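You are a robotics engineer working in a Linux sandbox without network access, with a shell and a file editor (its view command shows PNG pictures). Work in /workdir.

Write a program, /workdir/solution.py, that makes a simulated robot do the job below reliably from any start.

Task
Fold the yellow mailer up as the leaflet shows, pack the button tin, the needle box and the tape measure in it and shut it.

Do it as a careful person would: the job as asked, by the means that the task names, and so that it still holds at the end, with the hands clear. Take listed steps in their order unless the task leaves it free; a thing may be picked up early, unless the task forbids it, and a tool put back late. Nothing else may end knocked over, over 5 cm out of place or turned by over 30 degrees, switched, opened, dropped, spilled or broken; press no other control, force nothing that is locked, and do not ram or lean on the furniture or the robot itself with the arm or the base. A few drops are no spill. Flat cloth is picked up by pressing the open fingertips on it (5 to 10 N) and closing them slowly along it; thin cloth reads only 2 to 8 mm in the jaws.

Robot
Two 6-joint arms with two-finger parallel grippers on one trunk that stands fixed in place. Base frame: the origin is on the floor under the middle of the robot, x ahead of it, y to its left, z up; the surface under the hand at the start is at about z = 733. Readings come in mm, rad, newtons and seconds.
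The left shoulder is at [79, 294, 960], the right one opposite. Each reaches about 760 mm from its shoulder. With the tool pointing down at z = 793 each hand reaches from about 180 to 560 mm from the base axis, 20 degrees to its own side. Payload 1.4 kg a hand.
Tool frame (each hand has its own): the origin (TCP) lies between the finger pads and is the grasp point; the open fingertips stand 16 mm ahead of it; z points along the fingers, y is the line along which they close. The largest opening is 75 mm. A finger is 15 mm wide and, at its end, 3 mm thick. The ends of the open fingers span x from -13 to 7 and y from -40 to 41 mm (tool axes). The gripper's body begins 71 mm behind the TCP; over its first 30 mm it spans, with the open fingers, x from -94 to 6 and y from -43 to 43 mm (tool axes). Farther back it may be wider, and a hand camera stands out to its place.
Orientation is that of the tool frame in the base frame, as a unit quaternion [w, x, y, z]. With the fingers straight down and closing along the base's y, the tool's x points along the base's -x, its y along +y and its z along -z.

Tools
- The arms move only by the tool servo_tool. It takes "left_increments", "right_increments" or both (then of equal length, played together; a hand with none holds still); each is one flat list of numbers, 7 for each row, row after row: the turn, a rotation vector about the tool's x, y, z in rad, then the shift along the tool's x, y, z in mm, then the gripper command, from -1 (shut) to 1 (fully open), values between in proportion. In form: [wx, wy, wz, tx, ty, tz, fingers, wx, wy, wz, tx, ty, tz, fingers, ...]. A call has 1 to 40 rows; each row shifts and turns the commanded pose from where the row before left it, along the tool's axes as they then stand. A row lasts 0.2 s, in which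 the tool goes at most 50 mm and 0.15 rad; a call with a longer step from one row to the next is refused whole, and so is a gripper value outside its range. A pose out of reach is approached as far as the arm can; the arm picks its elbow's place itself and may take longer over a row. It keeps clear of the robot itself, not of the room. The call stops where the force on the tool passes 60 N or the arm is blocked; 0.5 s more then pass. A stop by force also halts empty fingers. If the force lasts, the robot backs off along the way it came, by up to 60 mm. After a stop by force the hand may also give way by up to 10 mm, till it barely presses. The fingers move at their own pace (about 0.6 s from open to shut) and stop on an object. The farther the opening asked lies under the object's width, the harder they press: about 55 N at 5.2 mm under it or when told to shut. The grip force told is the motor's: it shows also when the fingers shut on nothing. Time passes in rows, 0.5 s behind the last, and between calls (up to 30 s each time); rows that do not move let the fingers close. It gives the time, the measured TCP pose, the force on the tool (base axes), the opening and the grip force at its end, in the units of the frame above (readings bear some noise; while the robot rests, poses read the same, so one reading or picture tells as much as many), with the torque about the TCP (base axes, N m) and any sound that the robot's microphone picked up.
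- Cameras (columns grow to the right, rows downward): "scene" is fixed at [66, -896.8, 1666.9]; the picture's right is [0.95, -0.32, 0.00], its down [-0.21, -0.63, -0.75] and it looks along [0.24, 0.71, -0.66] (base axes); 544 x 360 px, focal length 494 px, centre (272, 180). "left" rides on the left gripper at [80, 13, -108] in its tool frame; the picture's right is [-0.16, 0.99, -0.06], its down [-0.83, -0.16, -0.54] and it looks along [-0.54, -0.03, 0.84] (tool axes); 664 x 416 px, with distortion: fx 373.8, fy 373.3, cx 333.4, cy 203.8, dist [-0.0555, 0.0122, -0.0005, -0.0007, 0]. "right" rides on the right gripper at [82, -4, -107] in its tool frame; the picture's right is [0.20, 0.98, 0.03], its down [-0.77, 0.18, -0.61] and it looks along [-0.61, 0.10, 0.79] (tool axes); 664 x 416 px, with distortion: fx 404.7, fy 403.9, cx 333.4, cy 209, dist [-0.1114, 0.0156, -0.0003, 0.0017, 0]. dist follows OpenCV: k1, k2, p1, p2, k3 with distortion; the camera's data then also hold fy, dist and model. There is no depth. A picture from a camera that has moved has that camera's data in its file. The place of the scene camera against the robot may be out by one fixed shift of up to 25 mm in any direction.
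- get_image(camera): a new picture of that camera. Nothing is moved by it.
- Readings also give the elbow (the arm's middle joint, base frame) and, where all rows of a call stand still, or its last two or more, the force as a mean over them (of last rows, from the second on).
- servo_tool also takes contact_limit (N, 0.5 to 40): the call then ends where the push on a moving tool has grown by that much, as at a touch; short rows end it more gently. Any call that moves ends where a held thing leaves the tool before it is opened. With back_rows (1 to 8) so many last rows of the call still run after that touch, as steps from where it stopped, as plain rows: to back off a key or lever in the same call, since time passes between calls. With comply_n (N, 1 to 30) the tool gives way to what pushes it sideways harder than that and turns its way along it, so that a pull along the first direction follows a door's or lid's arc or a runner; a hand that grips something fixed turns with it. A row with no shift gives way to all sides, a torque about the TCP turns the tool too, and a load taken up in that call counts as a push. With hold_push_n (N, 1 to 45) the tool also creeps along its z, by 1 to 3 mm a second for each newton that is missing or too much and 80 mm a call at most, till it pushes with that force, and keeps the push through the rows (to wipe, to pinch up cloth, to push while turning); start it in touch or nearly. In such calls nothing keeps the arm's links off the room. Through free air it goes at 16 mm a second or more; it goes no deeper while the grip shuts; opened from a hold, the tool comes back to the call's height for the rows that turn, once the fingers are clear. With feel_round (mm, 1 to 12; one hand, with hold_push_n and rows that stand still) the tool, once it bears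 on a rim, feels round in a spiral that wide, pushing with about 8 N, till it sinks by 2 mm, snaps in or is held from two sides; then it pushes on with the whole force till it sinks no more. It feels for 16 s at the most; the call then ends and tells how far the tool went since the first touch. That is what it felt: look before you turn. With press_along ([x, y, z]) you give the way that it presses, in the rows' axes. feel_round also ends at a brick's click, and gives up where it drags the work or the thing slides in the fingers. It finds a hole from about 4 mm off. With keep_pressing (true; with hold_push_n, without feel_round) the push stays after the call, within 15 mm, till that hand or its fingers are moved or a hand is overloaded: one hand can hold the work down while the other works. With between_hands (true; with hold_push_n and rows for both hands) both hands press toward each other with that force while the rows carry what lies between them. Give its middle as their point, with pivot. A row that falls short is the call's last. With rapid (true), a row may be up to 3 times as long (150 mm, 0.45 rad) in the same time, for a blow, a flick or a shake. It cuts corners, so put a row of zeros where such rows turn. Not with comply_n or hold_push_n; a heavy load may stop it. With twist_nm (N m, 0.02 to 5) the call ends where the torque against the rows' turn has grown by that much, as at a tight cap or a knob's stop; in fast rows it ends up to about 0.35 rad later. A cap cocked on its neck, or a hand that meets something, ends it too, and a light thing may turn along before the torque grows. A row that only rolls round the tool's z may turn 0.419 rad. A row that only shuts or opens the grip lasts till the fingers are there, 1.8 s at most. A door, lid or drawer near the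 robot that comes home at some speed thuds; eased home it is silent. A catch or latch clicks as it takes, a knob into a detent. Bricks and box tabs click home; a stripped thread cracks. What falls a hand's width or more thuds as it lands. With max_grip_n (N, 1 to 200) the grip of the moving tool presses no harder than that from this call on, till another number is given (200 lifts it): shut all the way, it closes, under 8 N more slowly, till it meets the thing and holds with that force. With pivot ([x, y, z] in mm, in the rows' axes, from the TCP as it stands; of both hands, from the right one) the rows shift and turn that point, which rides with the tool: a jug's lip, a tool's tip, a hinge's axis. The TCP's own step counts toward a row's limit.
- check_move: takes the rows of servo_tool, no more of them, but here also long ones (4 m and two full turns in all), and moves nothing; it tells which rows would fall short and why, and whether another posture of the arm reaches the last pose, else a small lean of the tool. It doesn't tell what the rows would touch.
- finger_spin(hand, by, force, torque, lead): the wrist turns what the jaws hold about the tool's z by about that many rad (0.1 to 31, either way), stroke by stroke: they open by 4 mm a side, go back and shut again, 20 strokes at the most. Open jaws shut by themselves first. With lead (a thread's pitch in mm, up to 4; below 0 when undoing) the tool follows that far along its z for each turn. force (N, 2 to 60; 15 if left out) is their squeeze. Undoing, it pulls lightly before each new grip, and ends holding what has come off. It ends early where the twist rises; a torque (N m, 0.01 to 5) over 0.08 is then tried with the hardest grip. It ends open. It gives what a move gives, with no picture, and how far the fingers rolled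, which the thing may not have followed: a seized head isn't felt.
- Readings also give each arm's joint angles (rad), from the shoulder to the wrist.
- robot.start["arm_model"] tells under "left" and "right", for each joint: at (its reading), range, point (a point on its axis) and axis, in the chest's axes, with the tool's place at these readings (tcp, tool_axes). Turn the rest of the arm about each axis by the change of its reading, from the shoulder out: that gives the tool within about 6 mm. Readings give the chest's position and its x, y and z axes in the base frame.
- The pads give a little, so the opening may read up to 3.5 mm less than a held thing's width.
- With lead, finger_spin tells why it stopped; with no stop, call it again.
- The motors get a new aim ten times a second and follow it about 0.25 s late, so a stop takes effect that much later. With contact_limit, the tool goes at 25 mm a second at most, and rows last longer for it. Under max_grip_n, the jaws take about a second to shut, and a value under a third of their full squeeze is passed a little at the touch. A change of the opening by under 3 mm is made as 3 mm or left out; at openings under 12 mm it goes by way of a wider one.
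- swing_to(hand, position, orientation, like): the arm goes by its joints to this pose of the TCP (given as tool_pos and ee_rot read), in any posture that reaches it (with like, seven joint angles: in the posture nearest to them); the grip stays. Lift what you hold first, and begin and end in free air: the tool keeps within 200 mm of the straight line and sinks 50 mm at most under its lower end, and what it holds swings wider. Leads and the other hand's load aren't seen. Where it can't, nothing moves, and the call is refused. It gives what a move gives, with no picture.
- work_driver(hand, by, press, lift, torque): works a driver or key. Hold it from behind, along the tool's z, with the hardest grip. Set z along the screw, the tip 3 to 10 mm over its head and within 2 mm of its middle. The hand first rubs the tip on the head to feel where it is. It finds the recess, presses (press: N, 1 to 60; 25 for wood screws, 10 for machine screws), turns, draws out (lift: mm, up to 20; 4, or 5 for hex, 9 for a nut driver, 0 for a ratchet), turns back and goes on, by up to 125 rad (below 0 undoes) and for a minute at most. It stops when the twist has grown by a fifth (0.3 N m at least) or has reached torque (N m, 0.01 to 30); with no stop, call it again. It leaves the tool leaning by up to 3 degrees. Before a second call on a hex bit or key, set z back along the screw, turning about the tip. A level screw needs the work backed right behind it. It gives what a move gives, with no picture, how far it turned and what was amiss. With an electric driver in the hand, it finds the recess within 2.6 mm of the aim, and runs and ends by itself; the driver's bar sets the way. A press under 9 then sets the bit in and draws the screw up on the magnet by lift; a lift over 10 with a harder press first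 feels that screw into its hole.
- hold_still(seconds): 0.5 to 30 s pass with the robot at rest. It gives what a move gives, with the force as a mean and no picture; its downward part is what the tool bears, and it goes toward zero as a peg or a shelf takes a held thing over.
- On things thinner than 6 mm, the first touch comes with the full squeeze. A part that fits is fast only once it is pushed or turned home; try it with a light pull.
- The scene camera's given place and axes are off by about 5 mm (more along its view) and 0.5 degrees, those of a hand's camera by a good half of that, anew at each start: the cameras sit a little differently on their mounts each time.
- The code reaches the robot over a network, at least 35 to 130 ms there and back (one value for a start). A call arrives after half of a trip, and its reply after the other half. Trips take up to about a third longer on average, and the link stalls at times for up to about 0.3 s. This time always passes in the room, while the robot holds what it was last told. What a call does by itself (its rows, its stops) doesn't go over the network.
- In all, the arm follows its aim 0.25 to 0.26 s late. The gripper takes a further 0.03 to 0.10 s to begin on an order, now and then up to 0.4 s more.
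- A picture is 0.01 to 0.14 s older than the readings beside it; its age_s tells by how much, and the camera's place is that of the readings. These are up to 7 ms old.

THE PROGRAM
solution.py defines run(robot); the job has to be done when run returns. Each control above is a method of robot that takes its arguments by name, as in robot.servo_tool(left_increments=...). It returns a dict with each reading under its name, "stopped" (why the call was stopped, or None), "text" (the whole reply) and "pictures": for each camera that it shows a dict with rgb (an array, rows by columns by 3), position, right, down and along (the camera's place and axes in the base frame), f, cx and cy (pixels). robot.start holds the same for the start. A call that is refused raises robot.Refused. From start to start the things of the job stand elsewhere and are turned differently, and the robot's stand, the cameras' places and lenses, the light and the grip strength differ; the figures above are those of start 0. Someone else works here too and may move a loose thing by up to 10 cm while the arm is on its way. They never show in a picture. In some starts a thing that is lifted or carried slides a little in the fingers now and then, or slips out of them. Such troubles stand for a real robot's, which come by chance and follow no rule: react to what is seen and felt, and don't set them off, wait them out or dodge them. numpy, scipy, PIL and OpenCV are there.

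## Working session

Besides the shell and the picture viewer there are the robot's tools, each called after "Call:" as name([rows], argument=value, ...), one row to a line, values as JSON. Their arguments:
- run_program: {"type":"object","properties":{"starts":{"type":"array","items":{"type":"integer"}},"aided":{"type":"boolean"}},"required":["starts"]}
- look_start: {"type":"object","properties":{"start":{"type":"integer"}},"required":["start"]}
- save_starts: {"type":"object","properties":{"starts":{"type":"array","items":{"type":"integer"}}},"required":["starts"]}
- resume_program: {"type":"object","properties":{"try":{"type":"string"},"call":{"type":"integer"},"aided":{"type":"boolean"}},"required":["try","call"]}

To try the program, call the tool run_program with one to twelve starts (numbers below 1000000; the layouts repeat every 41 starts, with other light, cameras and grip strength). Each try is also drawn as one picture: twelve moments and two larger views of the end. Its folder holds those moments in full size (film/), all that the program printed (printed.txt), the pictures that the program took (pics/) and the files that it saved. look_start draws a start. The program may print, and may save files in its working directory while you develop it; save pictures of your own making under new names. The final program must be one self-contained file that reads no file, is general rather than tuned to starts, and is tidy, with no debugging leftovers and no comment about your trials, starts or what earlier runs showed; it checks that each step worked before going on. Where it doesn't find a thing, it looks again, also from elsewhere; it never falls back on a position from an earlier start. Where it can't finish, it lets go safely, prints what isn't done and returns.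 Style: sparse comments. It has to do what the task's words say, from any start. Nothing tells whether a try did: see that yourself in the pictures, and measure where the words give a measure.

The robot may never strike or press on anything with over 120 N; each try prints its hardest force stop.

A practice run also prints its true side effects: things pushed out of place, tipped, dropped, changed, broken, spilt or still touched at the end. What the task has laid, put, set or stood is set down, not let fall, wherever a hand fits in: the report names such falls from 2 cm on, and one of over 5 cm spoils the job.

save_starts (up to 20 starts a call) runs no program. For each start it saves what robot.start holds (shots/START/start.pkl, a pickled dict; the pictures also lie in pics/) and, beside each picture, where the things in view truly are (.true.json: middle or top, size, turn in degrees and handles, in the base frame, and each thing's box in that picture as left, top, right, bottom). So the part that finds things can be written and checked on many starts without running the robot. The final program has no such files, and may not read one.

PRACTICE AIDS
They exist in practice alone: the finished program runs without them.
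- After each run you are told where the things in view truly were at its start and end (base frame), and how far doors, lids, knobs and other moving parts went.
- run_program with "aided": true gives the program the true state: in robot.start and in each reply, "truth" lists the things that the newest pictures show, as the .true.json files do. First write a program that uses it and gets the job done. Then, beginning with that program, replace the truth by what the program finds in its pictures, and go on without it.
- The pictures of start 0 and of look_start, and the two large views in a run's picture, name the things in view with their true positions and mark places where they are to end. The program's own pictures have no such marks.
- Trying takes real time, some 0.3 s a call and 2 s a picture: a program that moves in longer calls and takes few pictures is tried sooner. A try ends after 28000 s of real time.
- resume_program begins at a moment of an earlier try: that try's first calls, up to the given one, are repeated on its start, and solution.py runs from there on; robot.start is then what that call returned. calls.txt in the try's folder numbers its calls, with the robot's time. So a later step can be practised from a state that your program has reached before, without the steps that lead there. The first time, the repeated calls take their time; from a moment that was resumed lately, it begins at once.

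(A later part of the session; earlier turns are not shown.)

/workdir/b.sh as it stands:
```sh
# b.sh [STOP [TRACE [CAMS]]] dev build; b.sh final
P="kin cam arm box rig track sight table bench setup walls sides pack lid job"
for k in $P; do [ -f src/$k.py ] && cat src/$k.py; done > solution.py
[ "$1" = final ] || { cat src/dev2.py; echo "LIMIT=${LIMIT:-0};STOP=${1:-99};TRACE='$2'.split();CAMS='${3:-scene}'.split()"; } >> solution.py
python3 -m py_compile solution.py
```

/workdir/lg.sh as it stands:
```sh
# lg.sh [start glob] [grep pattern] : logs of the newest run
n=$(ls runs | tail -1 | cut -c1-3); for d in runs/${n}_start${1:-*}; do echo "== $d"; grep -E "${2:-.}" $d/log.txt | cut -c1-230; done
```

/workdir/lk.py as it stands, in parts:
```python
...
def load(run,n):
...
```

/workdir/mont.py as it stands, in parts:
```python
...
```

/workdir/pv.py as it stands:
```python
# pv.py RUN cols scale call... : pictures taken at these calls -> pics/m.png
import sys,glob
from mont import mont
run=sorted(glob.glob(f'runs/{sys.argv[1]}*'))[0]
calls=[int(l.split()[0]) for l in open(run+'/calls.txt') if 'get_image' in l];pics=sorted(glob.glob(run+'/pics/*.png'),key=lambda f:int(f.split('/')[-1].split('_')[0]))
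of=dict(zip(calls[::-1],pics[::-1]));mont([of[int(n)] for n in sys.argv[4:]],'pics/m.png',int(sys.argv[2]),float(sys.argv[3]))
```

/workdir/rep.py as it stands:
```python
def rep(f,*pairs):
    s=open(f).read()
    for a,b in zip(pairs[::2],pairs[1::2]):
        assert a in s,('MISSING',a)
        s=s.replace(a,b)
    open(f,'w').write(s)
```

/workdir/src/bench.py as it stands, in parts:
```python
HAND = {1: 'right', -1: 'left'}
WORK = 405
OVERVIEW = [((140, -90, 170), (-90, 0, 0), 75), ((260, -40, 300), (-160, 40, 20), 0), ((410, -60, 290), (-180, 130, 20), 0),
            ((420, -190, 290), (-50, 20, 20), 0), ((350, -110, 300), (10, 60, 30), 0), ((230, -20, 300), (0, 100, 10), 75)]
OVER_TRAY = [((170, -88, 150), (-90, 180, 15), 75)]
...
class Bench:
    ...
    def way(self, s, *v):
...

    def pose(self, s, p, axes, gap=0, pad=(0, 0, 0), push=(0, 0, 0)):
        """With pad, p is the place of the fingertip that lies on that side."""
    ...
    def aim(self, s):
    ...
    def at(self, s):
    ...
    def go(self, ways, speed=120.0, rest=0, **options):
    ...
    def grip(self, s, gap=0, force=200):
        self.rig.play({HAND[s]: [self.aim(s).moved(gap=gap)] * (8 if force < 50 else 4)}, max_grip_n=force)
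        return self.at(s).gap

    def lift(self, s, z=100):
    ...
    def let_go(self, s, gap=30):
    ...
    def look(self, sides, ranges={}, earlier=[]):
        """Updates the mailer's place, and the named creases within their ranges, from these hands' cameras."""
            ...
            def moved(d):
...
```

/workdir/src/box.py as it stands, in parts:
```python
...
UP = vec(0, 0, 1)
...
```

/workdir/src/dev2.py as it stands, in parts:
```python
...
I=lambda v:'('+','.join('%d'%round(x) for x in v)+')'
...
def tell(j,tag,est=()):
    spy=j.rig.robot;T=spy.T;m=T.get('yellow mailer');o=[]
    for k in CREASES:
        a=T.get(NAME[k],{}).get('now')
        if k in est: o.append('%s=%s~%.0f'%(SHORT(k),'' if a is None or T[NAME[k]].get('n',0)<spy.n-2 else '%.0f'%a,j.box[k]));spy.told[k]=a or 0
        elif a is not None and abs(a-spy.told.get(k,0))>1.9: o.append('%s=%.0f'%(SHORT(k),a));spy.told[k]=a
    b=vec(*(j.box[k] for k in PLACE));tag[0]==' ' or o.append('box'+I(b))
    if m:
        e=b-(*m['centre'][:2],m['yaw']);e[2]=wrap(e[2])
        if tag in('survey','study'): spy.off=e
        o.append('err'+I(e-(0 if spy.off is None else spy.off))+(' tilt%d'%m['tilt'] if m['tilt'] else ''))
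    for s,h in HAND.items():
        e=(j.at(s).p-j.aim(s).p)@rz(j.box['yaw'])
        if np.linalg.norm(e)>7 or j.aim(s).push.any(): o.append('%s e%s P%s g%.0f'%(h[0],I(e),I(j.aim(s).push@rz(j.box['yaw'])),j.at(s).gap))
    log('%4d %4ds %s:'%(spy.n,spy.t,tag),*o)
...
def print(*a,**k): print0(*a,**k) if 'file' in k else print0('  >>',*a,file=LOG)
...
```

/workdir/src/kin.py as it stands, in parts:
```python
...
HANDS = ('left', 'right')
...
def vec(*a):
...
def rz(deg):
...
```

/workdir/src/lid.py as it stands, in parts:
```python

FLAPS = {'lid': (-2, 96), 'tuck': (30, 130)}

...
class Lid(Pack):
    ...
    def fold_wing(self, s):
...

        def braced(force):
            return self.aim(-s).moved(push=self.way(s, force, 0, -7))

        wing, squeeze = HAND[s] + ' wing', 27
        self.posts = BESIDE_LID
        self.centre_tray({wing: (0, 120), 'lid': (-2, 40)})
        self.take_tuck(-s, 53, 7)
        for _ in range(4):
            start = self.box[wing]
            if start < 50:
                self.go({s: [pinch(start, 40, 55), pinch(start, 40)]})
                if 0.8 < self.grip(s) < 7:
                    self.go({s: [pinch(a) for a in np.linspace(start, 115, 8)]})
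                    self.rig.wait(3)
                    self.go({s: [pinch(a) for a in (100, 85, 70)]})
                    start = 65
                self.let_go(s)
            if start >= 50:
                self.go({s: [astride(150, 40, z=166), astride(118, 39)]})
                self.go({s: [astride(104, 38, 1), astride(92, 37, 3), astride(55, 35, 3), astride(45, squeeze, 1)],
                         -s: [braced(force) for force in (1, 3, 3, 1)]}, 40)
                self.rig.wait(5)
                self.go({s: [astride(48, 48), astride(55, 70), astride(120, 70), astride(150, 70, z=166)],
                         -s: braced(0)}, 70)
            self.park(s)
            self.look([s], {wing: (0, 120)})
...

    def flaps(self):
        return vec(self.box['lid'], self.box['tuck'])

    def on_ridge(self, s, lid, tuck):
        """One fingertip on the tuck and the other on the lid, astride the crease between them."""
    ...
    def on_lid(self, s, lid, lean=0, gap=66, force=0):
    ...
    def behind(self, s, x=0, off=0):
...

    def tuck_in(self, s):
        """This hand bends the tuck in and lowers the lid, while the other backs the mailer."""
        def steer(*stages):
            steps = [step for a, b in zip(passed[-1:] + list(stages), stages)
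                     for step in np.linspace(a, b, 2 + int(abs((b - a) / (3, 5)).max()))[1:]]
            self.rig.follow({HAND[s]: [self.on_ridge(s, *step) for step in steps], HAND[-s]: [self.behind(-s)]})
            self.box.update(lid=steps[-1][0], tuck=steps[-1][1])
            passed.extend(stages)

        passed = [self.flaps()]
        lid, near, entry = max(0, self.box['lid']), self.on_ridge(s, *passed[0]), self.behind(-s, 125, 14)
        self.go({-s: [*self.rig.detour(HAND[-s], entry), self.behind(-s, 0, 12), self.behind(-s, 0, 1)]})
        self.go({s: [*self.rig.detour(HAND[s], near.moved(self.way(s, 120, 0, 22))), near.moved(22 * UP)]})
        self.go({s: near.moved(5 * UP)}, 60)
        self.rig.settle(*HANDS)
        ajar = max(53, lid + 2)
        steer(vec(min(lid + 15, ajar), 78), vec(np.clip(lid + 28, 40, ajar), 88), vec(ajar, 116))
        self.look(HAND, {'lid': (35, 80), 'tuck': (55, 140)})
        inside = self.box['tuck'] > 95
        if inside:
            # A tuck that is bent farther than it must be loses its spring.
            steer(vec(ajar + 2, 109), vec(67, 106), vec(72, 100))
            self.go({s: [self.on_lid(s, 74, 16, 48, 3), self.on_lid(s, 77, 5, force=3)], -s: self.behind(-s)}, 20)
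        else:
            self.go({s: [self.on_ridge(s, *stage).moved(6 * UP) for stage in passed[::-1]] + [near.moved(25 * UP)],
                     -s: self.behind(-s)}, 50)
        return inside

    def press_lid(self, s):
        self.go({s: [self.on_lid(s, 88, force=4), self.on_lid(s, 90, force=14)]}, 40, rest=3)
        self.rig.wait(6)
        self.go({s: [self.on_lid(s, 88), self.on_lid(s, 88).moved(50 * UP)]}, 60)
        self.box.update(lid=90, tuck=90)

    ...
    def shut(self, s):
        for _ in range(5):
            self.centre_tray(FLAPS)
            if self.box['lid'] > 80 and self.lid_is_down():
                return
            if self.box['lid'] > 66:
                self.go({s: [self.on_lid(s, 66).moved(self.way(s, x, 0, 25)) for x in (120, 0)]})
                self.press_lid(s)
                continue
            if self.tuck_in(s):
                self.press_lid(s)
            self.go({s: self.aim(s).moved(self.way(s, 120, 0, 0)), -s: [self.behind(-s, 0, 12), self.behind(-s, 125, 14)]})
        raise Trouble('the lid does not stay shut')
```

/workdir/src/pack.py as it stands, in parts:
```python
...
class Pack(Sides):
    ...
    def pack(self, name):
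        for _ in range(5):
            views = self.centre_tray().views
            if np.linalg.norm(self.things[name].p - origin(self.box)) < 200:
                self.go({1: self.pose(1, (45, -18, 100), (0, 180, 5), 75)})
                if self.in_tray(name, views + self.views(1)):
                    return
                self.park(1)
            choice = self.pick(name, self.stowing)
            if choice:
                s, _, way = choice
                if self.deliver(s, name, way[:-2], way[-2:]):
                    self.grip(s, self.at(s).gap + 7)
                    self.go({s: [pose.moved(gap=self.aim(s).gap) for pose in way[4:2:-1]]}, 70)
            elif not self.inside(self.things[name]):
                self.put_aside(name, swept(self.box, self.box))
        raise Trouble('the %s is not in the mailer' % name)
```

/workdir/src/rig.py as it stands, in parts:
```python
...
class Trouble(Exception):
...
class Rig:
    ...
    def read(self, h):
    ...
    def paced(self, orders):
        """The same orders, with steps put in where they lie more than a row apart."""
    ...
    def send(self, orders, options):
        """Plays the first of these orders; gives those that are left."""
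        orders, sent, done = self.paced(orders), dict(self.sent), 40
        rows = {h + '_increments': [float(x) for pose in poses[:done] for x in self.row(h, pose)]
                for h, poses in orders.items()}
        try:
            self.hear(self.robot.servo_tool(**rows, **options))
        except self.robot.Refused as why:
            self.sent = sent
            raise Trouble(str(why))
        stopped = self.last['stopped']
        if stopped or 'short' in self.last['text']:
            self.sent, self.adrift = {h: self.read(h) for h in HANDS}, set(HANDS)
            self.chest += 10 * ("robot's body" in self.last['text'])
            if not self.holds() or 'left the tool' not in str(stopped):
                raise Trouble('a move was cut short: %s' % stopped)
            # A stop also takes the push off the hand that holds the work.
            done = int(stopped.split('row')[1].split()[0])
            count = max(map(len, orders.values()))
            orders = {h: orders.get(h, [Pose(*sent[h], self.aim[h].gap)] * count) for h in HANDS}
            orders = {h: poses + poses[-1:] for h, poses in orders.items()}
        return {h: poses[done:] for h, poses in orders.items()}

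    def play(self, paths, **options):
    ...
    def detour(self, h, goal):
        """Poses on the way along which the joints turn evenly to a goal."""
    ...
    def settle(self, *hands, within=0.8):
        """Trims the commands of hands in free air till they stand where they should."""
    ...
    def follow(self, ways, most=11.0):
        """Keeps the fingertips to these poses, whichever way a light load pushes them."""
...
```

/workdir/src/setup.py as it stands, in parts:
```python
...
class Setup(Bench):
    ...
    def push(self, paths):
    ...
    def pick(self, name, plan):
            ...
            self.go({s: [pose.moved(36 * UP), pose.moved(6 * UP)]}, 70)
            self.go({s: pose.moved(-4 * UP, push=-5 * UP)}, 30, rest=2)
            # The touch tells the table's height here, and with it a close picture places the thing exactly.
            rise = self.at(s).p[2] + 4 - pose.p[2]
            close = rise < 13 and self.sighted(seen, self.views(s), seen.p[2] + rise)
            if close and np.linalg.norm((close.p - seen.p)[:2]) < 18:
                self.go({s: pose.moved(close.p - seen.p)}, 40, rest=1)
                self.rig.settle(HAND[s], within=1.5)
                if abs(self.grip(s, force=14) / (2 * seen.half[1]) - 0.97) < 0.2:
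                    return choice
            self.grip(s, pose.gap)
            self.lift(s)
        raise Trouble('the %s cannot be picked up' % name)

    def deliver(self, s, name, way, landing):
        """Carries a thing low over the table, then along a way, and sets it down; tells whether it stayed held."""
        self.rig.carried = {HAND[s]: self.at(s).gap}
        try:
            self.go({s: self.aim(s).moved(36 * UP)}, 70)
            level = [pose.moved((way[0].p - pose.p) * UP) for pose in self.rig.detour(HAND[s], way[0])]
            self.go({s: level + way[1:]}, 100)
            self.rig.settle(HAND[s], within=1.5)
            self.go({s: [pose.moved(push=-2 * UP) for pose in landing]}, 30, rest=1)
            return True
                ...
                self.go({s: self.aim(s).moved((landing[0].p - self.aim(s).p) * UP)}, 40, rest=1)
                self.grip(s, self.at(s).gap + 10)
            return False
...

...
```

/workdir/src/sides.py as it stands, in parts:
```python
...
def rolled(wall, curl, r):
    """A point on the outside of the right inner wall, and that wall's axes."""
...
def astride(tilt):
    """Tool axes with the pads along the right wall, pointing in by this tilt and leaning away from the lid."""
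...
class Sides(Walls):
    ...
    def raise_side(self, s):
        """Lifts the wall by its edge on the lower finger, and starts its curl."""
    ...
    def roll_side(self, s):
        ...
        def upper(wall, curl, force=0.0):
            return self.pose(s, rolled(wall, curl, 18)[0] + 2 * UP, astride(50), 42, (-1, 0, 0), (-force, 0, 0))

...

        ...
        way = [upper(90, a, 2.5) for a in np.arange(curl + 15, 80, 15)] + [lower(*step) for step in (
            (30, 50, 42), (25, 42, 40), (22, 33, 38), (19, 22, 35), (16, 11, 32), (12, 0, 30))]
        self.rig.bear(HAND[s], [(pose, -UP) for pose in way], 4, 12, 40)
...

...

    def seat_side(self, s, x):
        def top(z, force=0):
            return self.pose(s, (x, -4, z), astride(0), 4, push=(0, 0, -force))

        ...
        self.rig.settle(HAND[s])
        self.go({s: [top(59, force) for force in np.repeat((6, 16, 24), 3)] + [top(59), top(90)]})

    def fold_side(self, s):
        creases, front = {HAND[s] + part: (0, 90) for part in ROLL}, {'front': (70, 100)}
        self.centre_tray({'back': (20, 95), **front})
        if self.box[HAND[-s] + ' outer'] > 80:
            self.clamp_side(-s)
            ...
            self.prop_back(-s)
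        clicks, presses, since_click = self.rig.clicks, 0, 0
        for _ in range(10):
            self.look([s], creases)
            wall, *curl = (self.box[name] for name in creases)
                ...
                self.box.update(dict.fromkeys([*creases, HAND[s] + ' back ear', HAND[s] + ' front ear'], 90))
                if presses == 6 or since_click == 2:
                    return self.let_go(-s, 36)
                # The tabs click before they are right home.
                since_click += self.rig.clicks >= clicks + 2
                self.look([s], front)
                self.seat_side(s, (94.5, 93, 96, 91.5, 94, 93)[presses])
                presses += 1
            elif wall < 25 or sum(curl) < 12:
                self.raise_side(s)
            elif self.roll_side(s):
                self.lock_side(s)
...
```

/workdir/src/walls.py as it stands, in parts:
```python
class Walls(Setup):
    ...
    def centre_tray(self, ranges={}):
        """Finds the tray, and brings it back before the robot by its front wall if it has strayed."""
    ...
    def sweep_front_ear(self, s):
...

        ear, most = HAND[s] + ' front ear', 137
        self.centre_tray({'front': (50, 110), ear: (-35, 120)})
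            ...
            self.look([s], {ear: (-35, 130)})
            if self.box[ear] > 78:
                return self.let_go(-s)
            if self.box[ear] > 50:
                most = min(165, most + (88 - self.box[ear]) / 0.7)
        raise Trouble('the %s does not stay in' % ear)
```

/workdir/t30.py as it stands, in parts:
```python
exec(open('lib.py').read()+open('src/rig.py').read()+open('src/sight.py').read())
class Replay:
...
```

```bash
cd /workdir && awk '/^CK 9/{f=1} /^CK 10/{f=0} f' runs/111_start12/log.txt | sed 's/; the commanded.*//' | cut -c1-160; python3 - <<'E'
import pickle,glob
for f in sorted(glob.glob('runs/111_start12/look*.pkl')):
    n=int(f[-8:-4])
    if 430<n<540:
        t=pickle.load(open(f,'rb'))['T']['yellow mailer left front ear'];print(n,t['now'],t['n'],end='; ')
E
echo; grep -h "fold_side: " runs/111*/log.txt | cut -c12-130; python3 pv.py 111_start12 2 0.8 520 524
```

```text
CK 9 sweep_front_ear -1 call 436
 441  683s look_round 895 0.89: f=87~88 b=~40 box(408,0,-90) err(1,0,0)
 448  695s fold_side 375 0.87: b=89 Ro=~-1 Rt=~1 Ri=0~-0 box(409,1,-89) err(1,2,0) l e(3,-6,-6) P(0,0,-16) g2
 458  720s fold_side 352 0.86: Ro=~53 Rt=44~43 Ri=2~2 box(408,0,-89) err(-1,1,0) l e(4,-5,-6) P(0,0,-16) g2
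  ! 465 ['stopped in row 2 (right hand): the held thing left the tool
      bear 0.0
  ! 476 ['stopped in row 2 (right hand): the held thing left the tool
  ! 483 ['stopped in row 4 (right hand): the held thing left the tool
  ! 486 ['stopped in row 2 (right hand): the held thing left the tool
  ! 494 ['heard: click, click']
      resync right (-2,-1,-1) (0,1,0)
 503  797s fold_side 353 0.88: Ro=~88 Rt=80~89 Ri=~83 RfE=90 box(410,2,-88) err(0,2,1) l e(7,-9,-9) P(0,0,-16) g2
 505  799s fold_side 354 0.89: f=88~89 box(410,2,-88) err(0,2,1) l e(7,-9,-8) P(0,0,-16) g2
 512  812s fold_side 348 0.89: Ro=~88 Rt=80~90 Ri=~90 box(411,1,-89) err(1,2,0) l e(7,-9,-9) P(0,0,-16) g2
 514  814s fold_side 350 0.90: f=88~89 box(411,1,-89) err(1,1,0) l e(7,-9,-9) P(0,0,-16) g2
 520  825s fold_side 354 0.90: Ro=~88 Rt=80~91 Ri=~90 box(411,0,-89) err(1,1,0) l e(7,-9,-9) P(0,0,-16) g2
 524  832s fold_side: f=90 LfE=74 box(411,0,-89) err(10,4,-1) l e(-2,-14,-14) P(0,0,0) g36
432 86.0 432; 441 86.0 441; 448 86.0 448; 458 85.9 458; 503 85.8 503; 505 85.8 505; 512 85.8 512; 514 85.8 514; 520 85.8 520; 531 73.5 531; 536 73.5 536; 
fold_side: f=90 LfE=74 box(411,0,-89) err(10,4,-1) l e(-2,-14,-14) P(0,0,0) g36
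fold_side: LbE=90 box(397,8,-94) err(3,2,-1) l e(-3,-12,-9) P(0,0,0) g36
fold_side: box(398,5,-94) err(2,0,1) r e(4,-7,-4) P(0,0,0) g36
fold_side: LfE=82 box(409,4,-90) err(11,6,4) l e(-5,-14,-14) P(0,0,0) g36
fold_side: box(400,-1,-93) err(2,-1,1) r e(3,-5,-4) P(0,0,0) g36
fold_side: box(405,0,-89) err(0,0,0) l e(-3,-5,-5) P(0,0,0) g36
fold_side: box(409,-1,-89) err(3,-4,0) r e(2,-10,-6) P(0,0,0) g36
fold_side: box(414,-3,-89) err(2,2,1) l e(-3,-11,-9) P(0,0,0) g36
fold_side: box(416,-8,-89) err(0,-5,1) r e(4,-7,-5) P(0,0,0) g36
fold_side: LbE=88 box(385,16,-98) err(1,0,-2) l e(-3,-8,-8) P(0,0,0) g36
fold_side: box(407,1,-90) err(-2,-4,0)Traceback (most recent call last):
  File "/workdir/pv.py", line 6, in <module>
    of=dict(zip(calls[::-1],pics[::-1]));mont([of[int(n)] for n in sys.argv[4:]],'pics/m.png',int(sys.argv[2]),float(sys.argv[3]))
                                               ~~^^^^^^^^
KeyError: 524
```

View /workdir/pics/m.png

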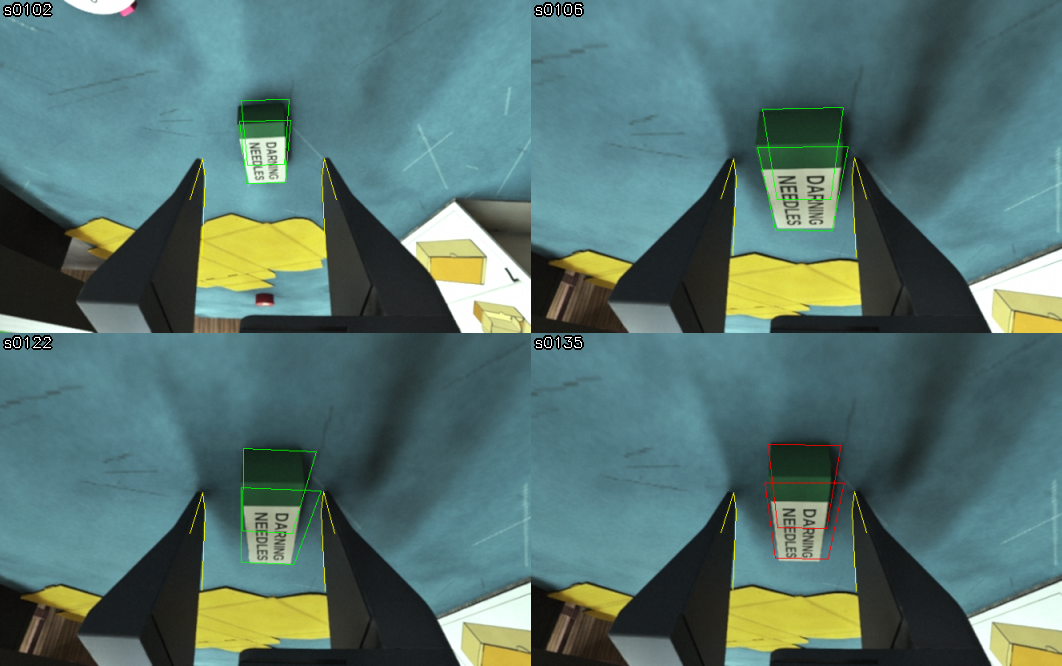

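```bash
cd /workdir && python3 - <<'E'
from rep import rep
rep('src/rig.py','''        orders, sent, done = self.paced(orders), dict(self.sent), 40
''','''        orders, sent, done = self.paced(orders), dict(self.sent), 40
        idle = {h: self.read(h) for h in HANDS if h not in orders}
''','''self.sent, self.adrift = {h: self.read(h) for h in HANDS}, set(HANDS)''','''self.sent, self.adrift = {h: idle.get(h, self.read(h)) for h in HANDS}, set(HANDS)''')
rep('src/bench.py','''        self.rig.play({HAND[s]: [self.aim(s).moved(gap=gap)] * (8 if force < 50 else 4)}, max_grip_n=force)
        return self.at(s).gap
''','''        for _ in range(4):
            before = self.at(s).gap
            self.rig.play({HAND[s]: [self.aim(s).moved(gap=gap)] * 4}, max_grip_n=force)
            if force > 50 or abs(self.at(s).gap - before) < 0.5:
                break
        return self.at(s).gap

    def loosen(self, s, gap):
        self.grip(s, gap, min(SQUEEZE.values()))
        self.grip(s, gap)
''','''WORK = 405
''','''WORK = 405
SQUEEZE = {'needle box': 4.5, 'button tin': 7.5, 'tape measure': 7.5}
''')
rep('src/setup.py','''self.grip(s, force=14)''','''self.grip(s, force=SQUEEZE[name])''','''            self.grip(s, pose.gap)
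            self.lift(s)''','''            self.loosen(s, pose.gap)
            self.lift(s)''','''self.grip(s, self.at(s).gap + 10)''','''self.loosen(s, self.at(s).gap + 10)''','''        self.grip(s, pose.gap)
        self.go(''','''        self.loosen(s, pose.gap)
        self.go(''')
rep('src/pack.py','''self.grip(s, self.at(s).gap + 7)''','''self.loosen(s, self.at(s).gap + 7)''')
rep('src/sides.py','''(x, -4, z), astride(0), 4, push''','''(x, -4, z), astride(0), push''','''(94.5, 93, 96, 91.5, 94, 93)''','''(92, 91, 93.5, 90, 92.5, 91)''',
'''        self.centre_tray({'back': (20, 95), **front})
''','''        ear = HAND[s] + ' front ear'
        self.centre_tray({'back': (20, 95), **front, **({ear: (40, 120)} if self.box[HAND[s] + ' outer'] < 25 else {})})
        if self.box[ear] < 81:
            self.sweep_front_ear(s)
            self.centre_tray({'back': (20, 95), **front})
''','''            elif wall < 25 or sum(curl) < 12:
                self.raise_side(s)
''','''            elif wall < 25 and n > 1:
                break
            elif wall < 25 or sum(curl) < 12:
                self.raise_side(s)
''','''        for _ in range(10):
            self.look([s], creases)''','''        for n in range(11):
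            self.look([s], creases)''','''rolled(wall, curl, 18)[0] + 2 * UP, astride(50), 42''','''rolled(wall, curl, 13)[0] + 2 * UP, astride(52), 38''',
'''(30, 50, 42), (25, 42, 40), (22, 33, 38), (19, 22, 35), (16, 11, 32), (12, 0, 30))]''','''(31, 52, 36), (28, 49, 35), (25, 42, 35), (22, 33, 35), (19, 22, 34), (16, 11, 32), (12, 0, 30))]''')
rep('src/walls.py','''if self.box[ear] > 78:''','''if self.box[ear] > 83:''','''most + (88 - self.box[ear]) / 0.7)
        raise Trouble('the %s does not stay in' ''' .rstrip(),'''most + (90 - self.box[ear]) / 0.7)
        raise Trouble('the %s does not stay in' '''.rstrip(),"""' front ear', 137""","""' front ear', 139""")
s=open('src/lid.py').read();a=s.index('    def tuck_in(self');b=s.index('    def press_lid')
s=s[:a]+'''    def tuck_in(self, s, bend):
        """This hand bends the tuck in and lowers the lid, while the other backs the mailer."""
        def steer(*stages):
            stages = np.array([(self.box['lid'], self.box['tuck']), *stages])
            steps = [step for a, b in zip(stages, stages[1:])
                     for step in np.linspace(a, b, 2 + int(abs((b - a) / (3, 5)).max()))[1:]]
            self.rig.follow({HAND[s]: [self.on_ridge(s, *step) for step in steps], HAND[-s]: [self.behind(-s)]})
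            self.box.update(lid=steps[-1][0], tuck=steps[-1][1])

        lid, ajar, entry = max(0, self.box['lid']), max(53, self.box['lid'] + 2), self.behind(-s, 125, 14)
        near = self.on_ridge(s, lid, self.box['tuck'])
        self.go({-s: [*self.rig.detour(HAND[-s], entry), self.behind(-s, 0, 12), self.behind(-s, 0, 1)]})
        self.go({s: [*self.rig.detour(HAND[s], near.moved(self.way(s, 120, 0, 22))), near.moved(22 * UP)]})
        self.go({s: near.moved(5 * UP)}, 60)
        self.rig.settle(*HANDS)
        steer((min(lid + 15, ajar), 78), (np.clip(lid + 28, 40, ajar), 88), (ajar, bend))
        steer((66, bend - 6), (72, bend - 11))
        self.go({s: [self.on_lid(s, 74, 16, 48, 3), self.on_lid(s, 77, 5, force=3)], -s: self.behind(-s)}, 20)
        self.look(HAND, {'lid': (60, 90), 'tuck': (45, 105)})
        return self.box['tuck'] > 85

'''+s[b:]
open('src/lid.py','w').write(s)
rep('src/lid.py','''    def flaps(self):
        return vec(self.box['lid'], self.box['tuck'])

''','','''            if self.tuck_in(s):
                self.press_lid(s)
''','''            # A tuck that is bent farther than it must be loses its spring.
            if self.tuck_in(s, BEND + 6 * n):
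                self.press_lid(s)
            else:
                self.go({s: self.on_lid(s, 77).moved(90 * UP)}, 60)
''','''        for _ in range(5):
            self.centre_tray(FLAPS)''','''        for n in range(5):
            self.centre_tray(FLAPS)''','''FLAPS = {''','''BEND = 108
FLAPS = {''')
E
LIMIT=260 sh b.sh -1 "+bear follow"; python3 dry.py 397 | cut -c1-600; cat d6.py
```

```text
<crease_back_ear> <crease_back_ear> <raise_back> <start_front> <raise_front> look_round {'cc': 34}; look_round {'cc': 29}; <sweep_front_ear> <sweep_front_ear> <fold_side> <fold_side> end ; 
exec(open('d1.py').read());j.table.front=200;j.posts=BESIDE_LID;j.box.update(tuck=59);j.park(1,-1);F.w={}
j.look=lambda *a,**k:F.tell(sys._getframe(1).f_code.co_name);j.centre_tray=j.find_mailer
j.shut(1)
```

Call:
resume_program(try="111_start4", call=412, aided=true)

```text
start 4: the program ran to its end; ended at 999 s after 262 calls; force stops 0; side effects: mk box left back ear is still touched; mk box lid is still touched; mk box left dust is still touched; picture: runs/112_start4/film.png
truly, at the start (base frame, mm): yellow mailer middle [360.0, 58.0, 727.0], turned -43.0 degrees; button tin middle [295.0, 305.0, 737.0], turned -67.0 degrees; yellow mailer inside top [363.0, 61.0, 729.0], turned -43.0 degrees; needle box middle [454.0, 328.0, 736.0], turned 26.0 degrees; tape measure middle [537.0, -203.0, 735.0], turned -159.0 degrees; yellow mailer left back ear middle [330.0, 203.0, 727.0], turned to 0.0 degrees (shut 90.0, open 0.0); yellow mailer front wall middle [301.0, -5.0, 727.0], turned to 0.0 degrees (shut 90.0, open 0.0); yellow mailer right front ear middle [390.0, -87.0, 727.0], turned to -0.0 degrees (shut 90.0, open 0.0); yellow mailer left lid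 wing middle [400.0, 258.0, 727.0], turned to 0.0 degrees (shut 90.0, open 0.0); yellow mailer left wall top middle [245.0, 166.0, 727.0], turned to 0.0 degrees (shut 90.0, open 0.0); yellow mailer left outer wall middle [268.0, 145.0, 727.0], turned to -0.0 degrees (shut 90.0, open 0.0); yellow mailer left inner wall middle [223.0, 186.0, 727.0], turned to 0.0 degrees (shut 90.0, open 0.0); yellow mailer right outer wall middle [452.0, -28.0, 727.0], turned to -0.0 degrees (shut 90.0, open 0.0); yellow mailer back wall middle [419.0, 122.0, 727.0], turned to -0.0 degrees (shut 90.0, open 0.0); yellow mailer right wall top middle [474.0, -49.0, 727.0], turned to 0.0 degrees (shut 90.0, open 0.0); yellow mailer lid middle [477.0, 183.0, 727.0], turned to -0.0 degrees (shut 90.0, open 0.0)
truly, at the end (base frame, mm): yellow mailer middle [405.0, -17.0, 728.0], turned -90.0 degrees; button tin middle [407.0, 486.0, 737.0], turned 20.0 degrees; yellow mailer inside top [409.0, -17.0, 729.0], turned -90.0 degrees; needle box middle [400.0, 381.0, 736.0], turned 13.0 degrees; tape measure middle [390.0, -391.0, 735.0], turned 174.0 degrees; yellow mailer left back ear middle [451.0, 79.0, 762.0], turned to 89.5 degrees (shut 90.0, open 0.0); yellow mailer left outer wall middle [405.0, 109.0, 728.0], turned to 0.4 degrees (shut 90.0, open 0.0); yellow mailer left front ear middle [370.0, 79.0, 756.0], turned to 88.5 degrees (shut 90.0, open 0.0); yellow mailer left wall top middle [404.0, 140.0, 728.0], turned to -0.1 degrees (shut 90.0, open 0.0); yellow mailer left lid wing middle [513.0, 91.0, 830.0], turned to -0.7 degrees (shut 90.0, open 0.0); yellow mailer left inner wall middle [404.0, 170.0, 728.0], turned to -0.0 degrees (shut 90.0, open 0.0); yellow mailer back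 wall middle [476.0, -16.0, 753.0], turned to 64.9 degrees (shut 90.0, open 0.0); yellow mailer front wall middle [344.0, -17.0, 755.0], turned to 85.6 degrees (shut 90.0, open 0.0); yellow mailer lid middle [513.0, -16.0, 829.0], turned to -1.0 degrees (shut 90.0, open 0.0); yellow mailer right inner wall middle [406.0, -148.0, 768.0], turned to 65.4 degrees (shut 90.0, open 0.0); yellow mailer right wall top middle [406.0, -168.0, 748.0], turned to 57.5 degrees (shut 90.0, open 0.0)
truly, parts that move: yellow mailer left back ear turns from 90 (shut) to 0 (open) degrees: 0 at the start, 0 to 154.1 on the way, 89.5 at the end; yellow mailer front wall turns from 90 (shut) to 0 (open) degrees: 0 at the start, 0 to 145.5 on the way, 85.6 at the end; yellow mailer right front ear turns from 90 (shut) to 0 (open) degrees: -0 at the start, -25.7 to 152.4 on the way, 89.3 at the end; yellow mailer left lid wing turns from 90 (shut) to 0 (open) degrees: 0 at the start, -0.7 to 0 on the way, -0.7 at the end; yellow mailer left wall top turns from 90 (shut) to 0 (open) degrees: 0 at the start, -0.1 to 0 on the way, -0.1 at the end; yellow mailer left outer wall turns from 90 (shut) to 0 (open) degrees: -0 at the start, -0 to 5 on the way, 0.4 at the end; yellow mailer left inner wall turns from 90 (shut) to 0 (open) degrees: 0 at the start, 0 to 0 on the way, -0 at the end; yellow mailer right outer wall turns from 90 (shut) to 0 (open) degrees: -0 at the start, -0 to 90.5 on the way, 17.7 at the end
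```

```bash
cd /workdir && sh lg.sh 4 | sed 's/; the commanded.*//; s/ err([^)]*)//' | cut -c1-140 | head -44
```

```text
== runs/112_start4
resumed /workdir/ck2/4_315.8_169.7_888.2_340.5_-96.5_802.5_633.4.pkl [316.  169.6 888.3 340.3 -96.5 802.4 633.4]
 417  639s look_round 904 0.87: f=86~86 b=~40 RfE=90~91 box(402,0,-91)
 424  652s fold_side 381 0.86: b=91 Ro=~-1 Rt=~2 Ri=~-1 box(403,-2,-90) l e(4,2,0) P(0,0,-16) g2
 434  676s fold_side 353 0.86: Ro=~54 Rt=46~43 Ri=2~5 box(402,-3,-90) l e(5,4,1) P(0,0,-16) g2
 438  684s     bear: Ro=86 Rt=70 Ri=4 r e(-2,-4,-1) P(-2,0,-4) g38 l e(5,4,1) P(2,0,-16) g2
 440  685s     bear: Ro=90 Rt=82 r e(0,-4,2) P(-3,0,-4) g36 l e(5,4,1) P(2,0,-16) g2
 442  686s     bear: Rt=97 Ri=7 r e(1,-3,1) P(-2,0,-4) g35 l e(5,4,1) P(2,0,-16) g2
 444  687s     bear: Ri=12 r e(1,-2,4) P(-2,0,-5) g35 l e(5,4,1) P(2,0,-16) g2
 446  688s     bear: Rt=99 Ri=22 r e(0,-1,6) P(-2,0,-6) g35 l e(5,4,1) P(2,0,-16) g2
 448  690s     bear: Ri=40 r e(-1,-1,3) P(-1,0,-7) g34 l e(5,4,1) P(2,0,-16) g2
 450  692s     bear: Ri=56 r e(-1,-8,-8) P(-1,0,-8) g32 l e(5,4,1) P(2,0,-16) g2
 452  693s     bear: Ri=58 r e(-2,-9,-6) P(0,0,-5) g32 l e(5,4,1) P(2,0,-16) g2
 454  694s     bear: r e(-1,-8,-6) P(0,0,-3) g30 l e(5,4,1) P(2,0,-16) g2
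 456  695s     bear: Ri=60 r e(0,-8,-6) P(0,0,-1) g30 l e(5,4,1) P(2,0,-16) g2
 458  696s     bear: r e(-1,-9,-6) P(0,0,0) g30 l e(5,4,1) P(2,0,-16) g2
 460  697s     bear: r e(0,-8,-6) P(0,0,0) g30 l e(5,4,1) P(2,0,-16) g2
      bear 0.0
  ! 466 ['stopped in row 4 (right hand): the held thing left the tool
  ! 475 ['stopped in row 3 (right hand): the held thing left the tool
      resync right (-2,0,-2) (0,1,1)
 491  744s fold_side 389 0.87: Ro=~89 Rt=70~88 Ri=~88 LbE=88 box(406,-1,-88) l e(3,3,0) P(0,0,-16) g2
 493  746s fold_side 392 0.88: f=86~86 box(406,-2,-89) l e(3,3,0) P(0,0,-16) g2
 503  761s fold_side 397 0.86: Ro=~89 Rt=70~95 Ri=~94 box(406,-2,-89) l e(3,3,0) P(0,0,-16) g2
 505  764s fold_side 393 0.90: f=86~86 box(407,-3,-89) l e(3,3,0) P(0,0,-16) g2
 511  775s fold_side 398 0.86: Ro=~89 Rt=70~95 Ri=~94 box(407,-2,-89) l e(3,3,0) P(0,0,-16) g2
 513  777s fold_side 383 0.87: f=86~86 box(407,-2,-89) l e(3,3,0) P(0,0,-16) g2
 523  792s fold_side 399 0.86: Ro=~89 Rt=70~95 Ri=~94 box(407,-2,-89) l e(3,3,0) P(0,0,-16) g2
 525  794s fold_side 383 0.87: f=86~86 box(407,-3,-89) l e(3,3,0) P(0,0,-16) g2
 535  809s fold_side 400 0.87: Ro=~89 Rt=70~95 Ri=~94 LbE=85 box(410,-4,-87) l e(3,2,0) P(0,0,-16) g2
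 537  812s fold_side 383 0.87: f=86~86 box(410,-4,-87) l e(3,2,0) P(0,0,-16) g2
 547  826s fold_side 393 0.85: Ro=~86 Rt=70~95 Ri=74~93 box(410,-4,-87) l e(2,3,0) P(0,0,-16) g2
 549  828s fold_side 268 0.55: f=86~86 Rt=55 Ri=63 RfE=88 box(410,-7,-86) l e(2,3,0) P(0,0,-16) g2
 559  843s fold_side 354 0.86: Ro=~54 Rt=52~64 Ri=66~53 RfE=90 box(410,-7,-87) l e(3,3,0) P(0,0,-16) g2
 563  852s     bear: Ro=86 Rt=58 Ri=69 r e(1,-3,-5) P(-3,0,-4) g35 l e(5,4,1) P(2,0,-16) g2
 565  852s     bear: r e(1,-3,-2) P(-2,0,-3) g35 l e(5,4,1) P(2,0,-16) g2
 567  853s     bear: Ri=72 r e(1,-3,1) P(-2,0,-2) g35 l e(5,4,1) P(2,0,-16) g2
 569  854s     bear: Ri=78 r e(0,-2,2) P(-2,0,-3) g35 l e(5,4,1) P(2,0,-16) g2
 571  856s     bear: Rt=60 Ri=83 r e(-2,-3,1) P(-1,0,-3) g35 l e(5,4,1) P(2,0,-16) g2
 573  857s     bear: Ri=91 r e(-2,-3,-2) P(-1,0,-4) g32 l e(5,4,1) P(2,0,-16) g2
 575  858s     bear: Ri=96 r e(-2,-3,-3) P(0,0,-3) g30 l e(5,4,1) P(2,0,-16) g2
 577  859s     bear: r e(-2,-2,-3) P(0,0,-2) g30 l e(5,4,1) P(2,0,-16) g2
 579  860s     bear: r e(-1,-2,-4) P(0,0,-1) g30 l e(5,4,1) P(2,0,-16) g2
 581  861s     bear: l e(5,4,1) P(2,0,-16) g2
```

```bash
cd /workdir && cat > tab.py <<'E'
import pickle,glob,sys,numpy as np
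for r in sys.argv[1:]:
  last={}
  for f in sorted(glob.glob('runs/%s/look*.pkl'%r)):
    T=pickle.load(open(f,'rb'))['T']
    for h in('right','left'):
        try: P=[T['yellow mailer %s %s'%(h,k)] for k in('outer wall','wall top','inner wall')]
        except KeyError: continue
        A=[p['now'] for p in P];a=np.radians(np.cumsum(A))
        if sum(A)>255 and len({p['n']//4 for p in P})<=2 and abs(np.subtract(A,last.get(h,0))).max()>1:
            last[h]=A;print(r,f[-8:-4],h,A,[p['n'] for p in P],'tab x %.1f z %.1f'%(98.3+np.cos(a)@(55,6.8,54.9),1.5+np.sin(a)@(55,6.8,54.9)),[T['yellow mailer '+k]['now'] for k in('front wall',h+' front ear','back wall',h+' back ear')])
E
python3 tab.py 109_start4 109_start11 109_start3 111_start35 112_start4; awk '/^CK 9/{f=1} /^CK 11/{f=0} f' runs/109_start4/log.txt | grep 'click\|fold_side.*[RL]t=[3-9]' | cut -c1-70
```

```text
109_start4 0550 right [89.7, 71.7, 107.2] [550, 550, 550] tab x 90.8 z 3.8 [86.9, 89.5, 91.6, 90.1]
109_start4 0555 right [90.0, 71.6, 108.5] [555, 555, 555] tab x 91.9 z 3.7 [86.9, 89.6, 84.4, 89.6]
109_start4 0655 right [89.8, 69.7, 108.8] [655, 655, 655] tab x 90.5 z 4.0 [87.0, 89.5, 85.1, 89.5]
109_start4 0655 left [89.5, 80.5, 98.7] [655, 655, 655] tab x 90.8 z 2.8 [87.0, 89.5, 85.1, 89.5]
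109_start11 0518 right [89.5, 81.3, 97.9] [518, 518, 518] tab x 90.8 z 2.7 [87.9, 89.5, 90.4, 89.9]
109_start11 0523 right [89.9, 81.2, 99.3] [523, 523, 523] tab x 92.1 z 2.7 [88.0, 89.6, 90.3, 89.6]
109_start11 0621 right [89.5, 81.5, 97.7] [621, 621, 621] tab x 90.8 z 2.7 [89.2, 89.5, 89.7, 89.5]
109_start11 0621 left [89.5, 81.4, 97.8] [621, 621, 621] tab x 90.8 z 2.7 [89.2, 89.5, 89.7, 90.0]
109_start3 0544 right [89.5, 89.5, 89.8] [544, 544, 544] tab x 90.8 z 1.7 [88.0, 89.5, 91.2, 89.5]
109_start3 0549 right [89.7, 89.4, 91.1] [549, 549, 549] tab x 92.0 z 1.7 [88.0, 89.5, 90.6, 89.5]
109_start3 0646 left [89.5, 92.7, 86.5] [646, 646, 646] tab x 90.7 z 1.4 [89.2, 89.5, 90.0, 88.0]
111_start35 0490 right [89.5, 84.3, 94.9] [490, 490, 490] tab x 90.8 z 2.3 [88.0, 89.5, 91.0, 89.5]
111_start35 0495 right [89.8, 84.3, 96.2] [495, 495, 495] tab x 92.0 z 2.3 [88.0, 89.5, 90.5, 89.5]
111_start35 0582 right [89.5, 84.4, 94.8] [582, 582, 582] tab x 90.8 z 2.3 [89.3, 89.5, 90.1, 89.5]
111_start35 0582 left [89.5, 83.9, 95.3] [582, 582, 582] tab x 90.8 z 2.4 [89.3, 89.5, 90.1, 88.1]
112_start4 0652 right [89.6, 69.8, 106.3] [652, 652, 652] tab x 88.2 z 4.1 [85.7, 89.5, 91.6, 89.7]
 461  686s fold_side 364 0.87: Ro=~54 Rt=46~44 Ri=2~5 box(406,-2,-89) 
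 504  751s fold_side 403 0.83: Ro=~89 Rt=70~95 Ri=~94 RfE=90 LbE=87 bo
 515  768s fold_side 397 0.87: Ro=~89 Rt=71~95 Ri=~94 box(413,-1,-87) 
 527  785s fold_side 409 0.87: Ro=~89 Rt=72~95 Ri=~94 box(413,-2,-87) 
 539  803s fold_side 402 0.86: Ro=~89 Rt=72~95 Ri=~94 box(413,-2,-87) 
 591  859s fold_side 293 0.78: Lo=~55 Lt=44~44 Li=2~1 box(411,-4,-88) 
 633  923s fold_side 354 0.74: Lo=~79 Lt=78~90 Li=~88 box(414,-10,-88)
  ! 640 ['heard: click, click']
 644  939s fold_side 351 0.74: Lo=~79 Lt=80~90 Li=~90 box(415,-8,-88) 
 648  946s fold_side: Rt=70 box(415,-8,-88) err(5,-3,0) r e(2,-6,-4) P
```

```bash
cd /workdir && python3 - <<'E'
from rep import rep
rep('src/sides.py','''    def seat_side(self, s, x):
        def top(z, force=0):
            return self.pose(s, (x, -4, z)''','''    def seat_side(self, s, most):
        def top(z, force=0):
            return self.pose(s, (92.5, -4, z)''','''for force in np.repeat((6, 16, 24), 3)]''','''for force in np.repeat((6, 16, most), (3, 3, 5))]''',
'''self.seat_side(s, (92, 91, 93.5, 90, 92.5, 91)[presses])''','''self.seat_side(s, min(28 + 9 * presses, 46))''',
'''                if presses == 6 or since_click == 2:
                    return self.let_go(-s, 36)
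                # The tabs click before they are right home.
                since_click += self.rig.clicks >= clicks + 2
''','''                if presses == 5 or home:
                    return self.let_go(-s, 36)
                # The tabs click a little before they are right home.
                home = self.rig.clicks >= clicks + 2
''','clicks, presses, since_click = self.rig.clicks, 0, 0','clicks, presses, home = self.rig.clicks, 0, False')
rep('src/dev2.py',"""o.append('%s e%s P%s g%.0f'%(h[0],I(e),I(j.aim(s).push@rz(j.box['yaw'])),j.at(s).gap))""","""o.append('%s e%s P%s g%.0f'%(h[0],I(e),I(j.aim(s).push@rz(j.box['yaw'])),j.at(s).gap)+(' F'+I(j.rig.last[h+'_force']@rz(j.box['yaw'])) if j.aim(s).push[2]<-22 else ''))""")
E
LIMIT=200 sh b.sh -1 "+seat_side"
```

```text
(no output)
```

Call:
resume_program(try="111_start4", call=412, aided=true)

```text
start 4: the program ran to its end; ended at 766 s after 105 calls; force stops 0; side effects: none; picture: runs/113_start4/film.png
truly, at the start (base frame, mm): yellow mailer middle [360.0, 58.0, 727.0], turned -43.0 degrees; button tin middle [295.0, 305.0, 737.0], turned -67.0 degrees; yellow mailer inside top [363.0, 61.0, 729.0], turned -43.0 degrees; needle box middle [454.0, 328.0, 736.0], turned 26.0 degrees; tape measure middle [537.0, -203.0, 735.0], turned -159.0 degrees; yellow mailer left back ear middle [330.0, 203.0, 727.0], turned to 0.0 degrees (shut 90.0, open 0.0); yellow mailer front wall middle [301.0, -5.0, 727.0], turned to 0.0 degrees (shut 90.0, open 0.0); yellow mailer right front ear middle [390.0, -87.0, 727.0], turned to -0.0 degrees (shut 90.0, open 0.0); yellow mailer left lid wing middle [400.0, 258.0, 727.0], turned to 0.0 degrees (shut 90.0, open 0.0); yellow mailer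 left wall top middle [245.0, 166.0, 727.0], turned to 0.0 degrees (shut 90.0, open 0.0); yellow mailer left outer wall middle [268.0, 145.0, 727.0], turned to -0.0 degrees (shut 90.0, open 0.0); yellow mailer left inner wall middle [223.0, 186.0, 727.0], turned to 0.0 degrees (shut 90.0, open 0.0); yellow mailer right outer wall middle [452.0, -28.0, 727.0], turned to -0.0 degrees (shut 90.0, open 0.0); yellow mailer back wall middle [419.0, 122.0, 727.0], turned to -0.0 degrees (shut 90.0, open 0.0); yellow mailer right wall top middle [474.0, -49.0, 727.0], turned to 0.0 degrees (shut 90.0, open 0.0); yellow mailer lid middle [477.0, 183.0, 727.0], turned to -0.0 degrees (shut 90.0, open 0.0)
truly, at the end (base frame, mm): yellow mailer middle [409.0, -8.0, 727.0], turned -89.0 degrees; yellow mailer inside top [413.0, -7.0, 729.0], turned -89.0 degrees; needle box middle [400.0, 381.0, 736.0], turned 13.0 degrees; tape measure middle [390.0, -391.0, 735.0], turned 174.0 degrees; yellow mailer left front ear middle [374.0, 87.0, 755.0], turned to 88.6 degrees (shut 90.0, open 0.0); yellow mailer left back ear middle [440.0, 88.0, 753.0], turned to 89.1 degrees (shut 90.0, open 0.0); yellow mailer left outer wall middle [407.0, 118.0, 728.0], turned to 0.5 degrees (shut 90.0, open 0.0); yellow mailer left wall top middle [407.0, 149.0, 728.0], turned to -0.0 degrees (shut 90.0, open 0.0); yellow mailer left lid wing middle [466.0, 101.0, 841.0], turned to 0.0 degrees (shut 90.0, open 0.0); yellow mailer front wall middle [349.0, -9.0, 755.0], turned to 88.0 degrees (shut 90.0, open 0.0); yellow mailer left inner wall middle [406.0, 180.0, 728.0], turned to 0.0 degrees (shut 90.0, open 0.0); yellow mailer back wall middle [468.0, -7.0, 755.0], turned to 90.5 degrees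 (shut 90.0, open 0.0); yellow mailer lid middle [468.0, -7.0, 840.0], turned to -0.9 degrees (shut 90.0, open 0.0); yellow mailer right wall top middle [411.0, -103.0, 782.0], turned to 93.7 degrees (shut 90.0, open 0.0); yellow mailer right front ear middle [377.0, -103.0, 755.0], turned to 89.5 degrees (shut 90.0, open 0.0); yellow mailer right lid wing middle [470.0, -114.0, 841.0], turned to -1.3 degrees (shut 90.0, open 0.0)
truly, parts that move: yellow mailer left back ear turns from 90 (shut) to 0 (open) degrees: 0 at the start, 0 to 91 on the way, 89.1 at the end; yellow mailer front wall turns from 90 (shut) to 0 (open) degrees: 0 at the start, 0 to 88 on the way, 88 at the end; yellow mailer right front ear turns from 90 (shut) to 0 (open) degrees: -0 at the start, -0 to 90.1 on the way, 89.5 at the end; yellow mailer left lid wing turns from 90 (shut) to 0 (open) degrees: 0 at the start, 0 to 0 on the way, 0 at the end; yellow mailer left wall top turns from 90 (shut) to 0 (open) degrees: 0 at the start, 0 to 0 on the way, -0 at the end; yellow mailer left outer wall turns from 90 (shut) to 0 (open) degrees: -0 at the start, -0 to 4.9 on the way, 0.5 at the end; yellow mailer left inner wall turns from 90 (shut) to 0 (open) degrees: 0 at the start, 0 to 0 on the way, 0 at the end; yellow mailer right outer wall turns from 90 (shut) to 0 (open) degrees: -0 at the start, -0 to 90.5 on the way, 89.5 at the end
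```

```bash
cd /workdir && sh lg.sh 4 | sed 's/; the commanded.*//; s/ l e(.*//' | grep -v 'seat_side+4\|seat_side+6\.[0-5789]:\|seat_side+6.12' | cut -c1-140 | head -44
```

```text
== runs/113_start4
resumed /workdir/ck2/4_315.8_169.7_888.2_340.5_-96.5_802.5_633.4.pkl [316.  169.6 888.3 340.3 -96.5 802.4 633.4]
 417  639s look_round 936 0.90: f=86~86 b=~40 RfE=90~91 box(402,0,-91) err(1,0,-1)
 424  652s fold_side 369 0.82: b=91 Ro=~-1 Rt=~-0 Ri=~2 LbE=89 box(403,-3,-90) err(0,1,0)
 434  677s fold_side 359 0.87: Ro=~54 Rt=45~44 Ri=2~4 box(403,-3,-89) err(-2,1,0)
  ! 439 ['stopped in row 1 (right hand): the held thing left the tool
      bear 0.0
  ! 455 ['stopped in row 1 (right hand): the held thing left the tool
  ! 464 ['heard: click, click', 'stopped in row 4 (right hand): the held thing left the tool
      resync right (-2,-2,0) (1,0,0)
 473  731s fold_side 380 0.87: f=88 Ro=~88 Rt=81~91 Ri=~90 box(408,3,-88) err(0,4,0) r e(2,3,7) P(0,0,0) g75
 475  734s fold_side 383 0.87: f=88~88 box(407,3,-88) err(0,4,0) r e(2,3,7) P(0,0,0) g75
 497  748s   seat_side+6.6: Rt=95 Ri=86 err(0,4,0) r e(3,-5,-3) P(0,0,-28) g0 F(1,-2,28)
 505  751s   seat_side+6.10: err(0,4,0) r e(2,-5,-3) P(0,0,-28) g0 F(0,-1,27)
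 507  753s   seat_side+6.11: err(0,4,0)
 513  758s fold_side 387 0.86: Ro=~88 Rt=94~95 Ri=~93 box(409,1,-88) err(0,3,0)
 517  765s fold_side: box(409,1,-88) err(-2,6,0)
CK 10 fold_side 1 call 517
real 274s
```

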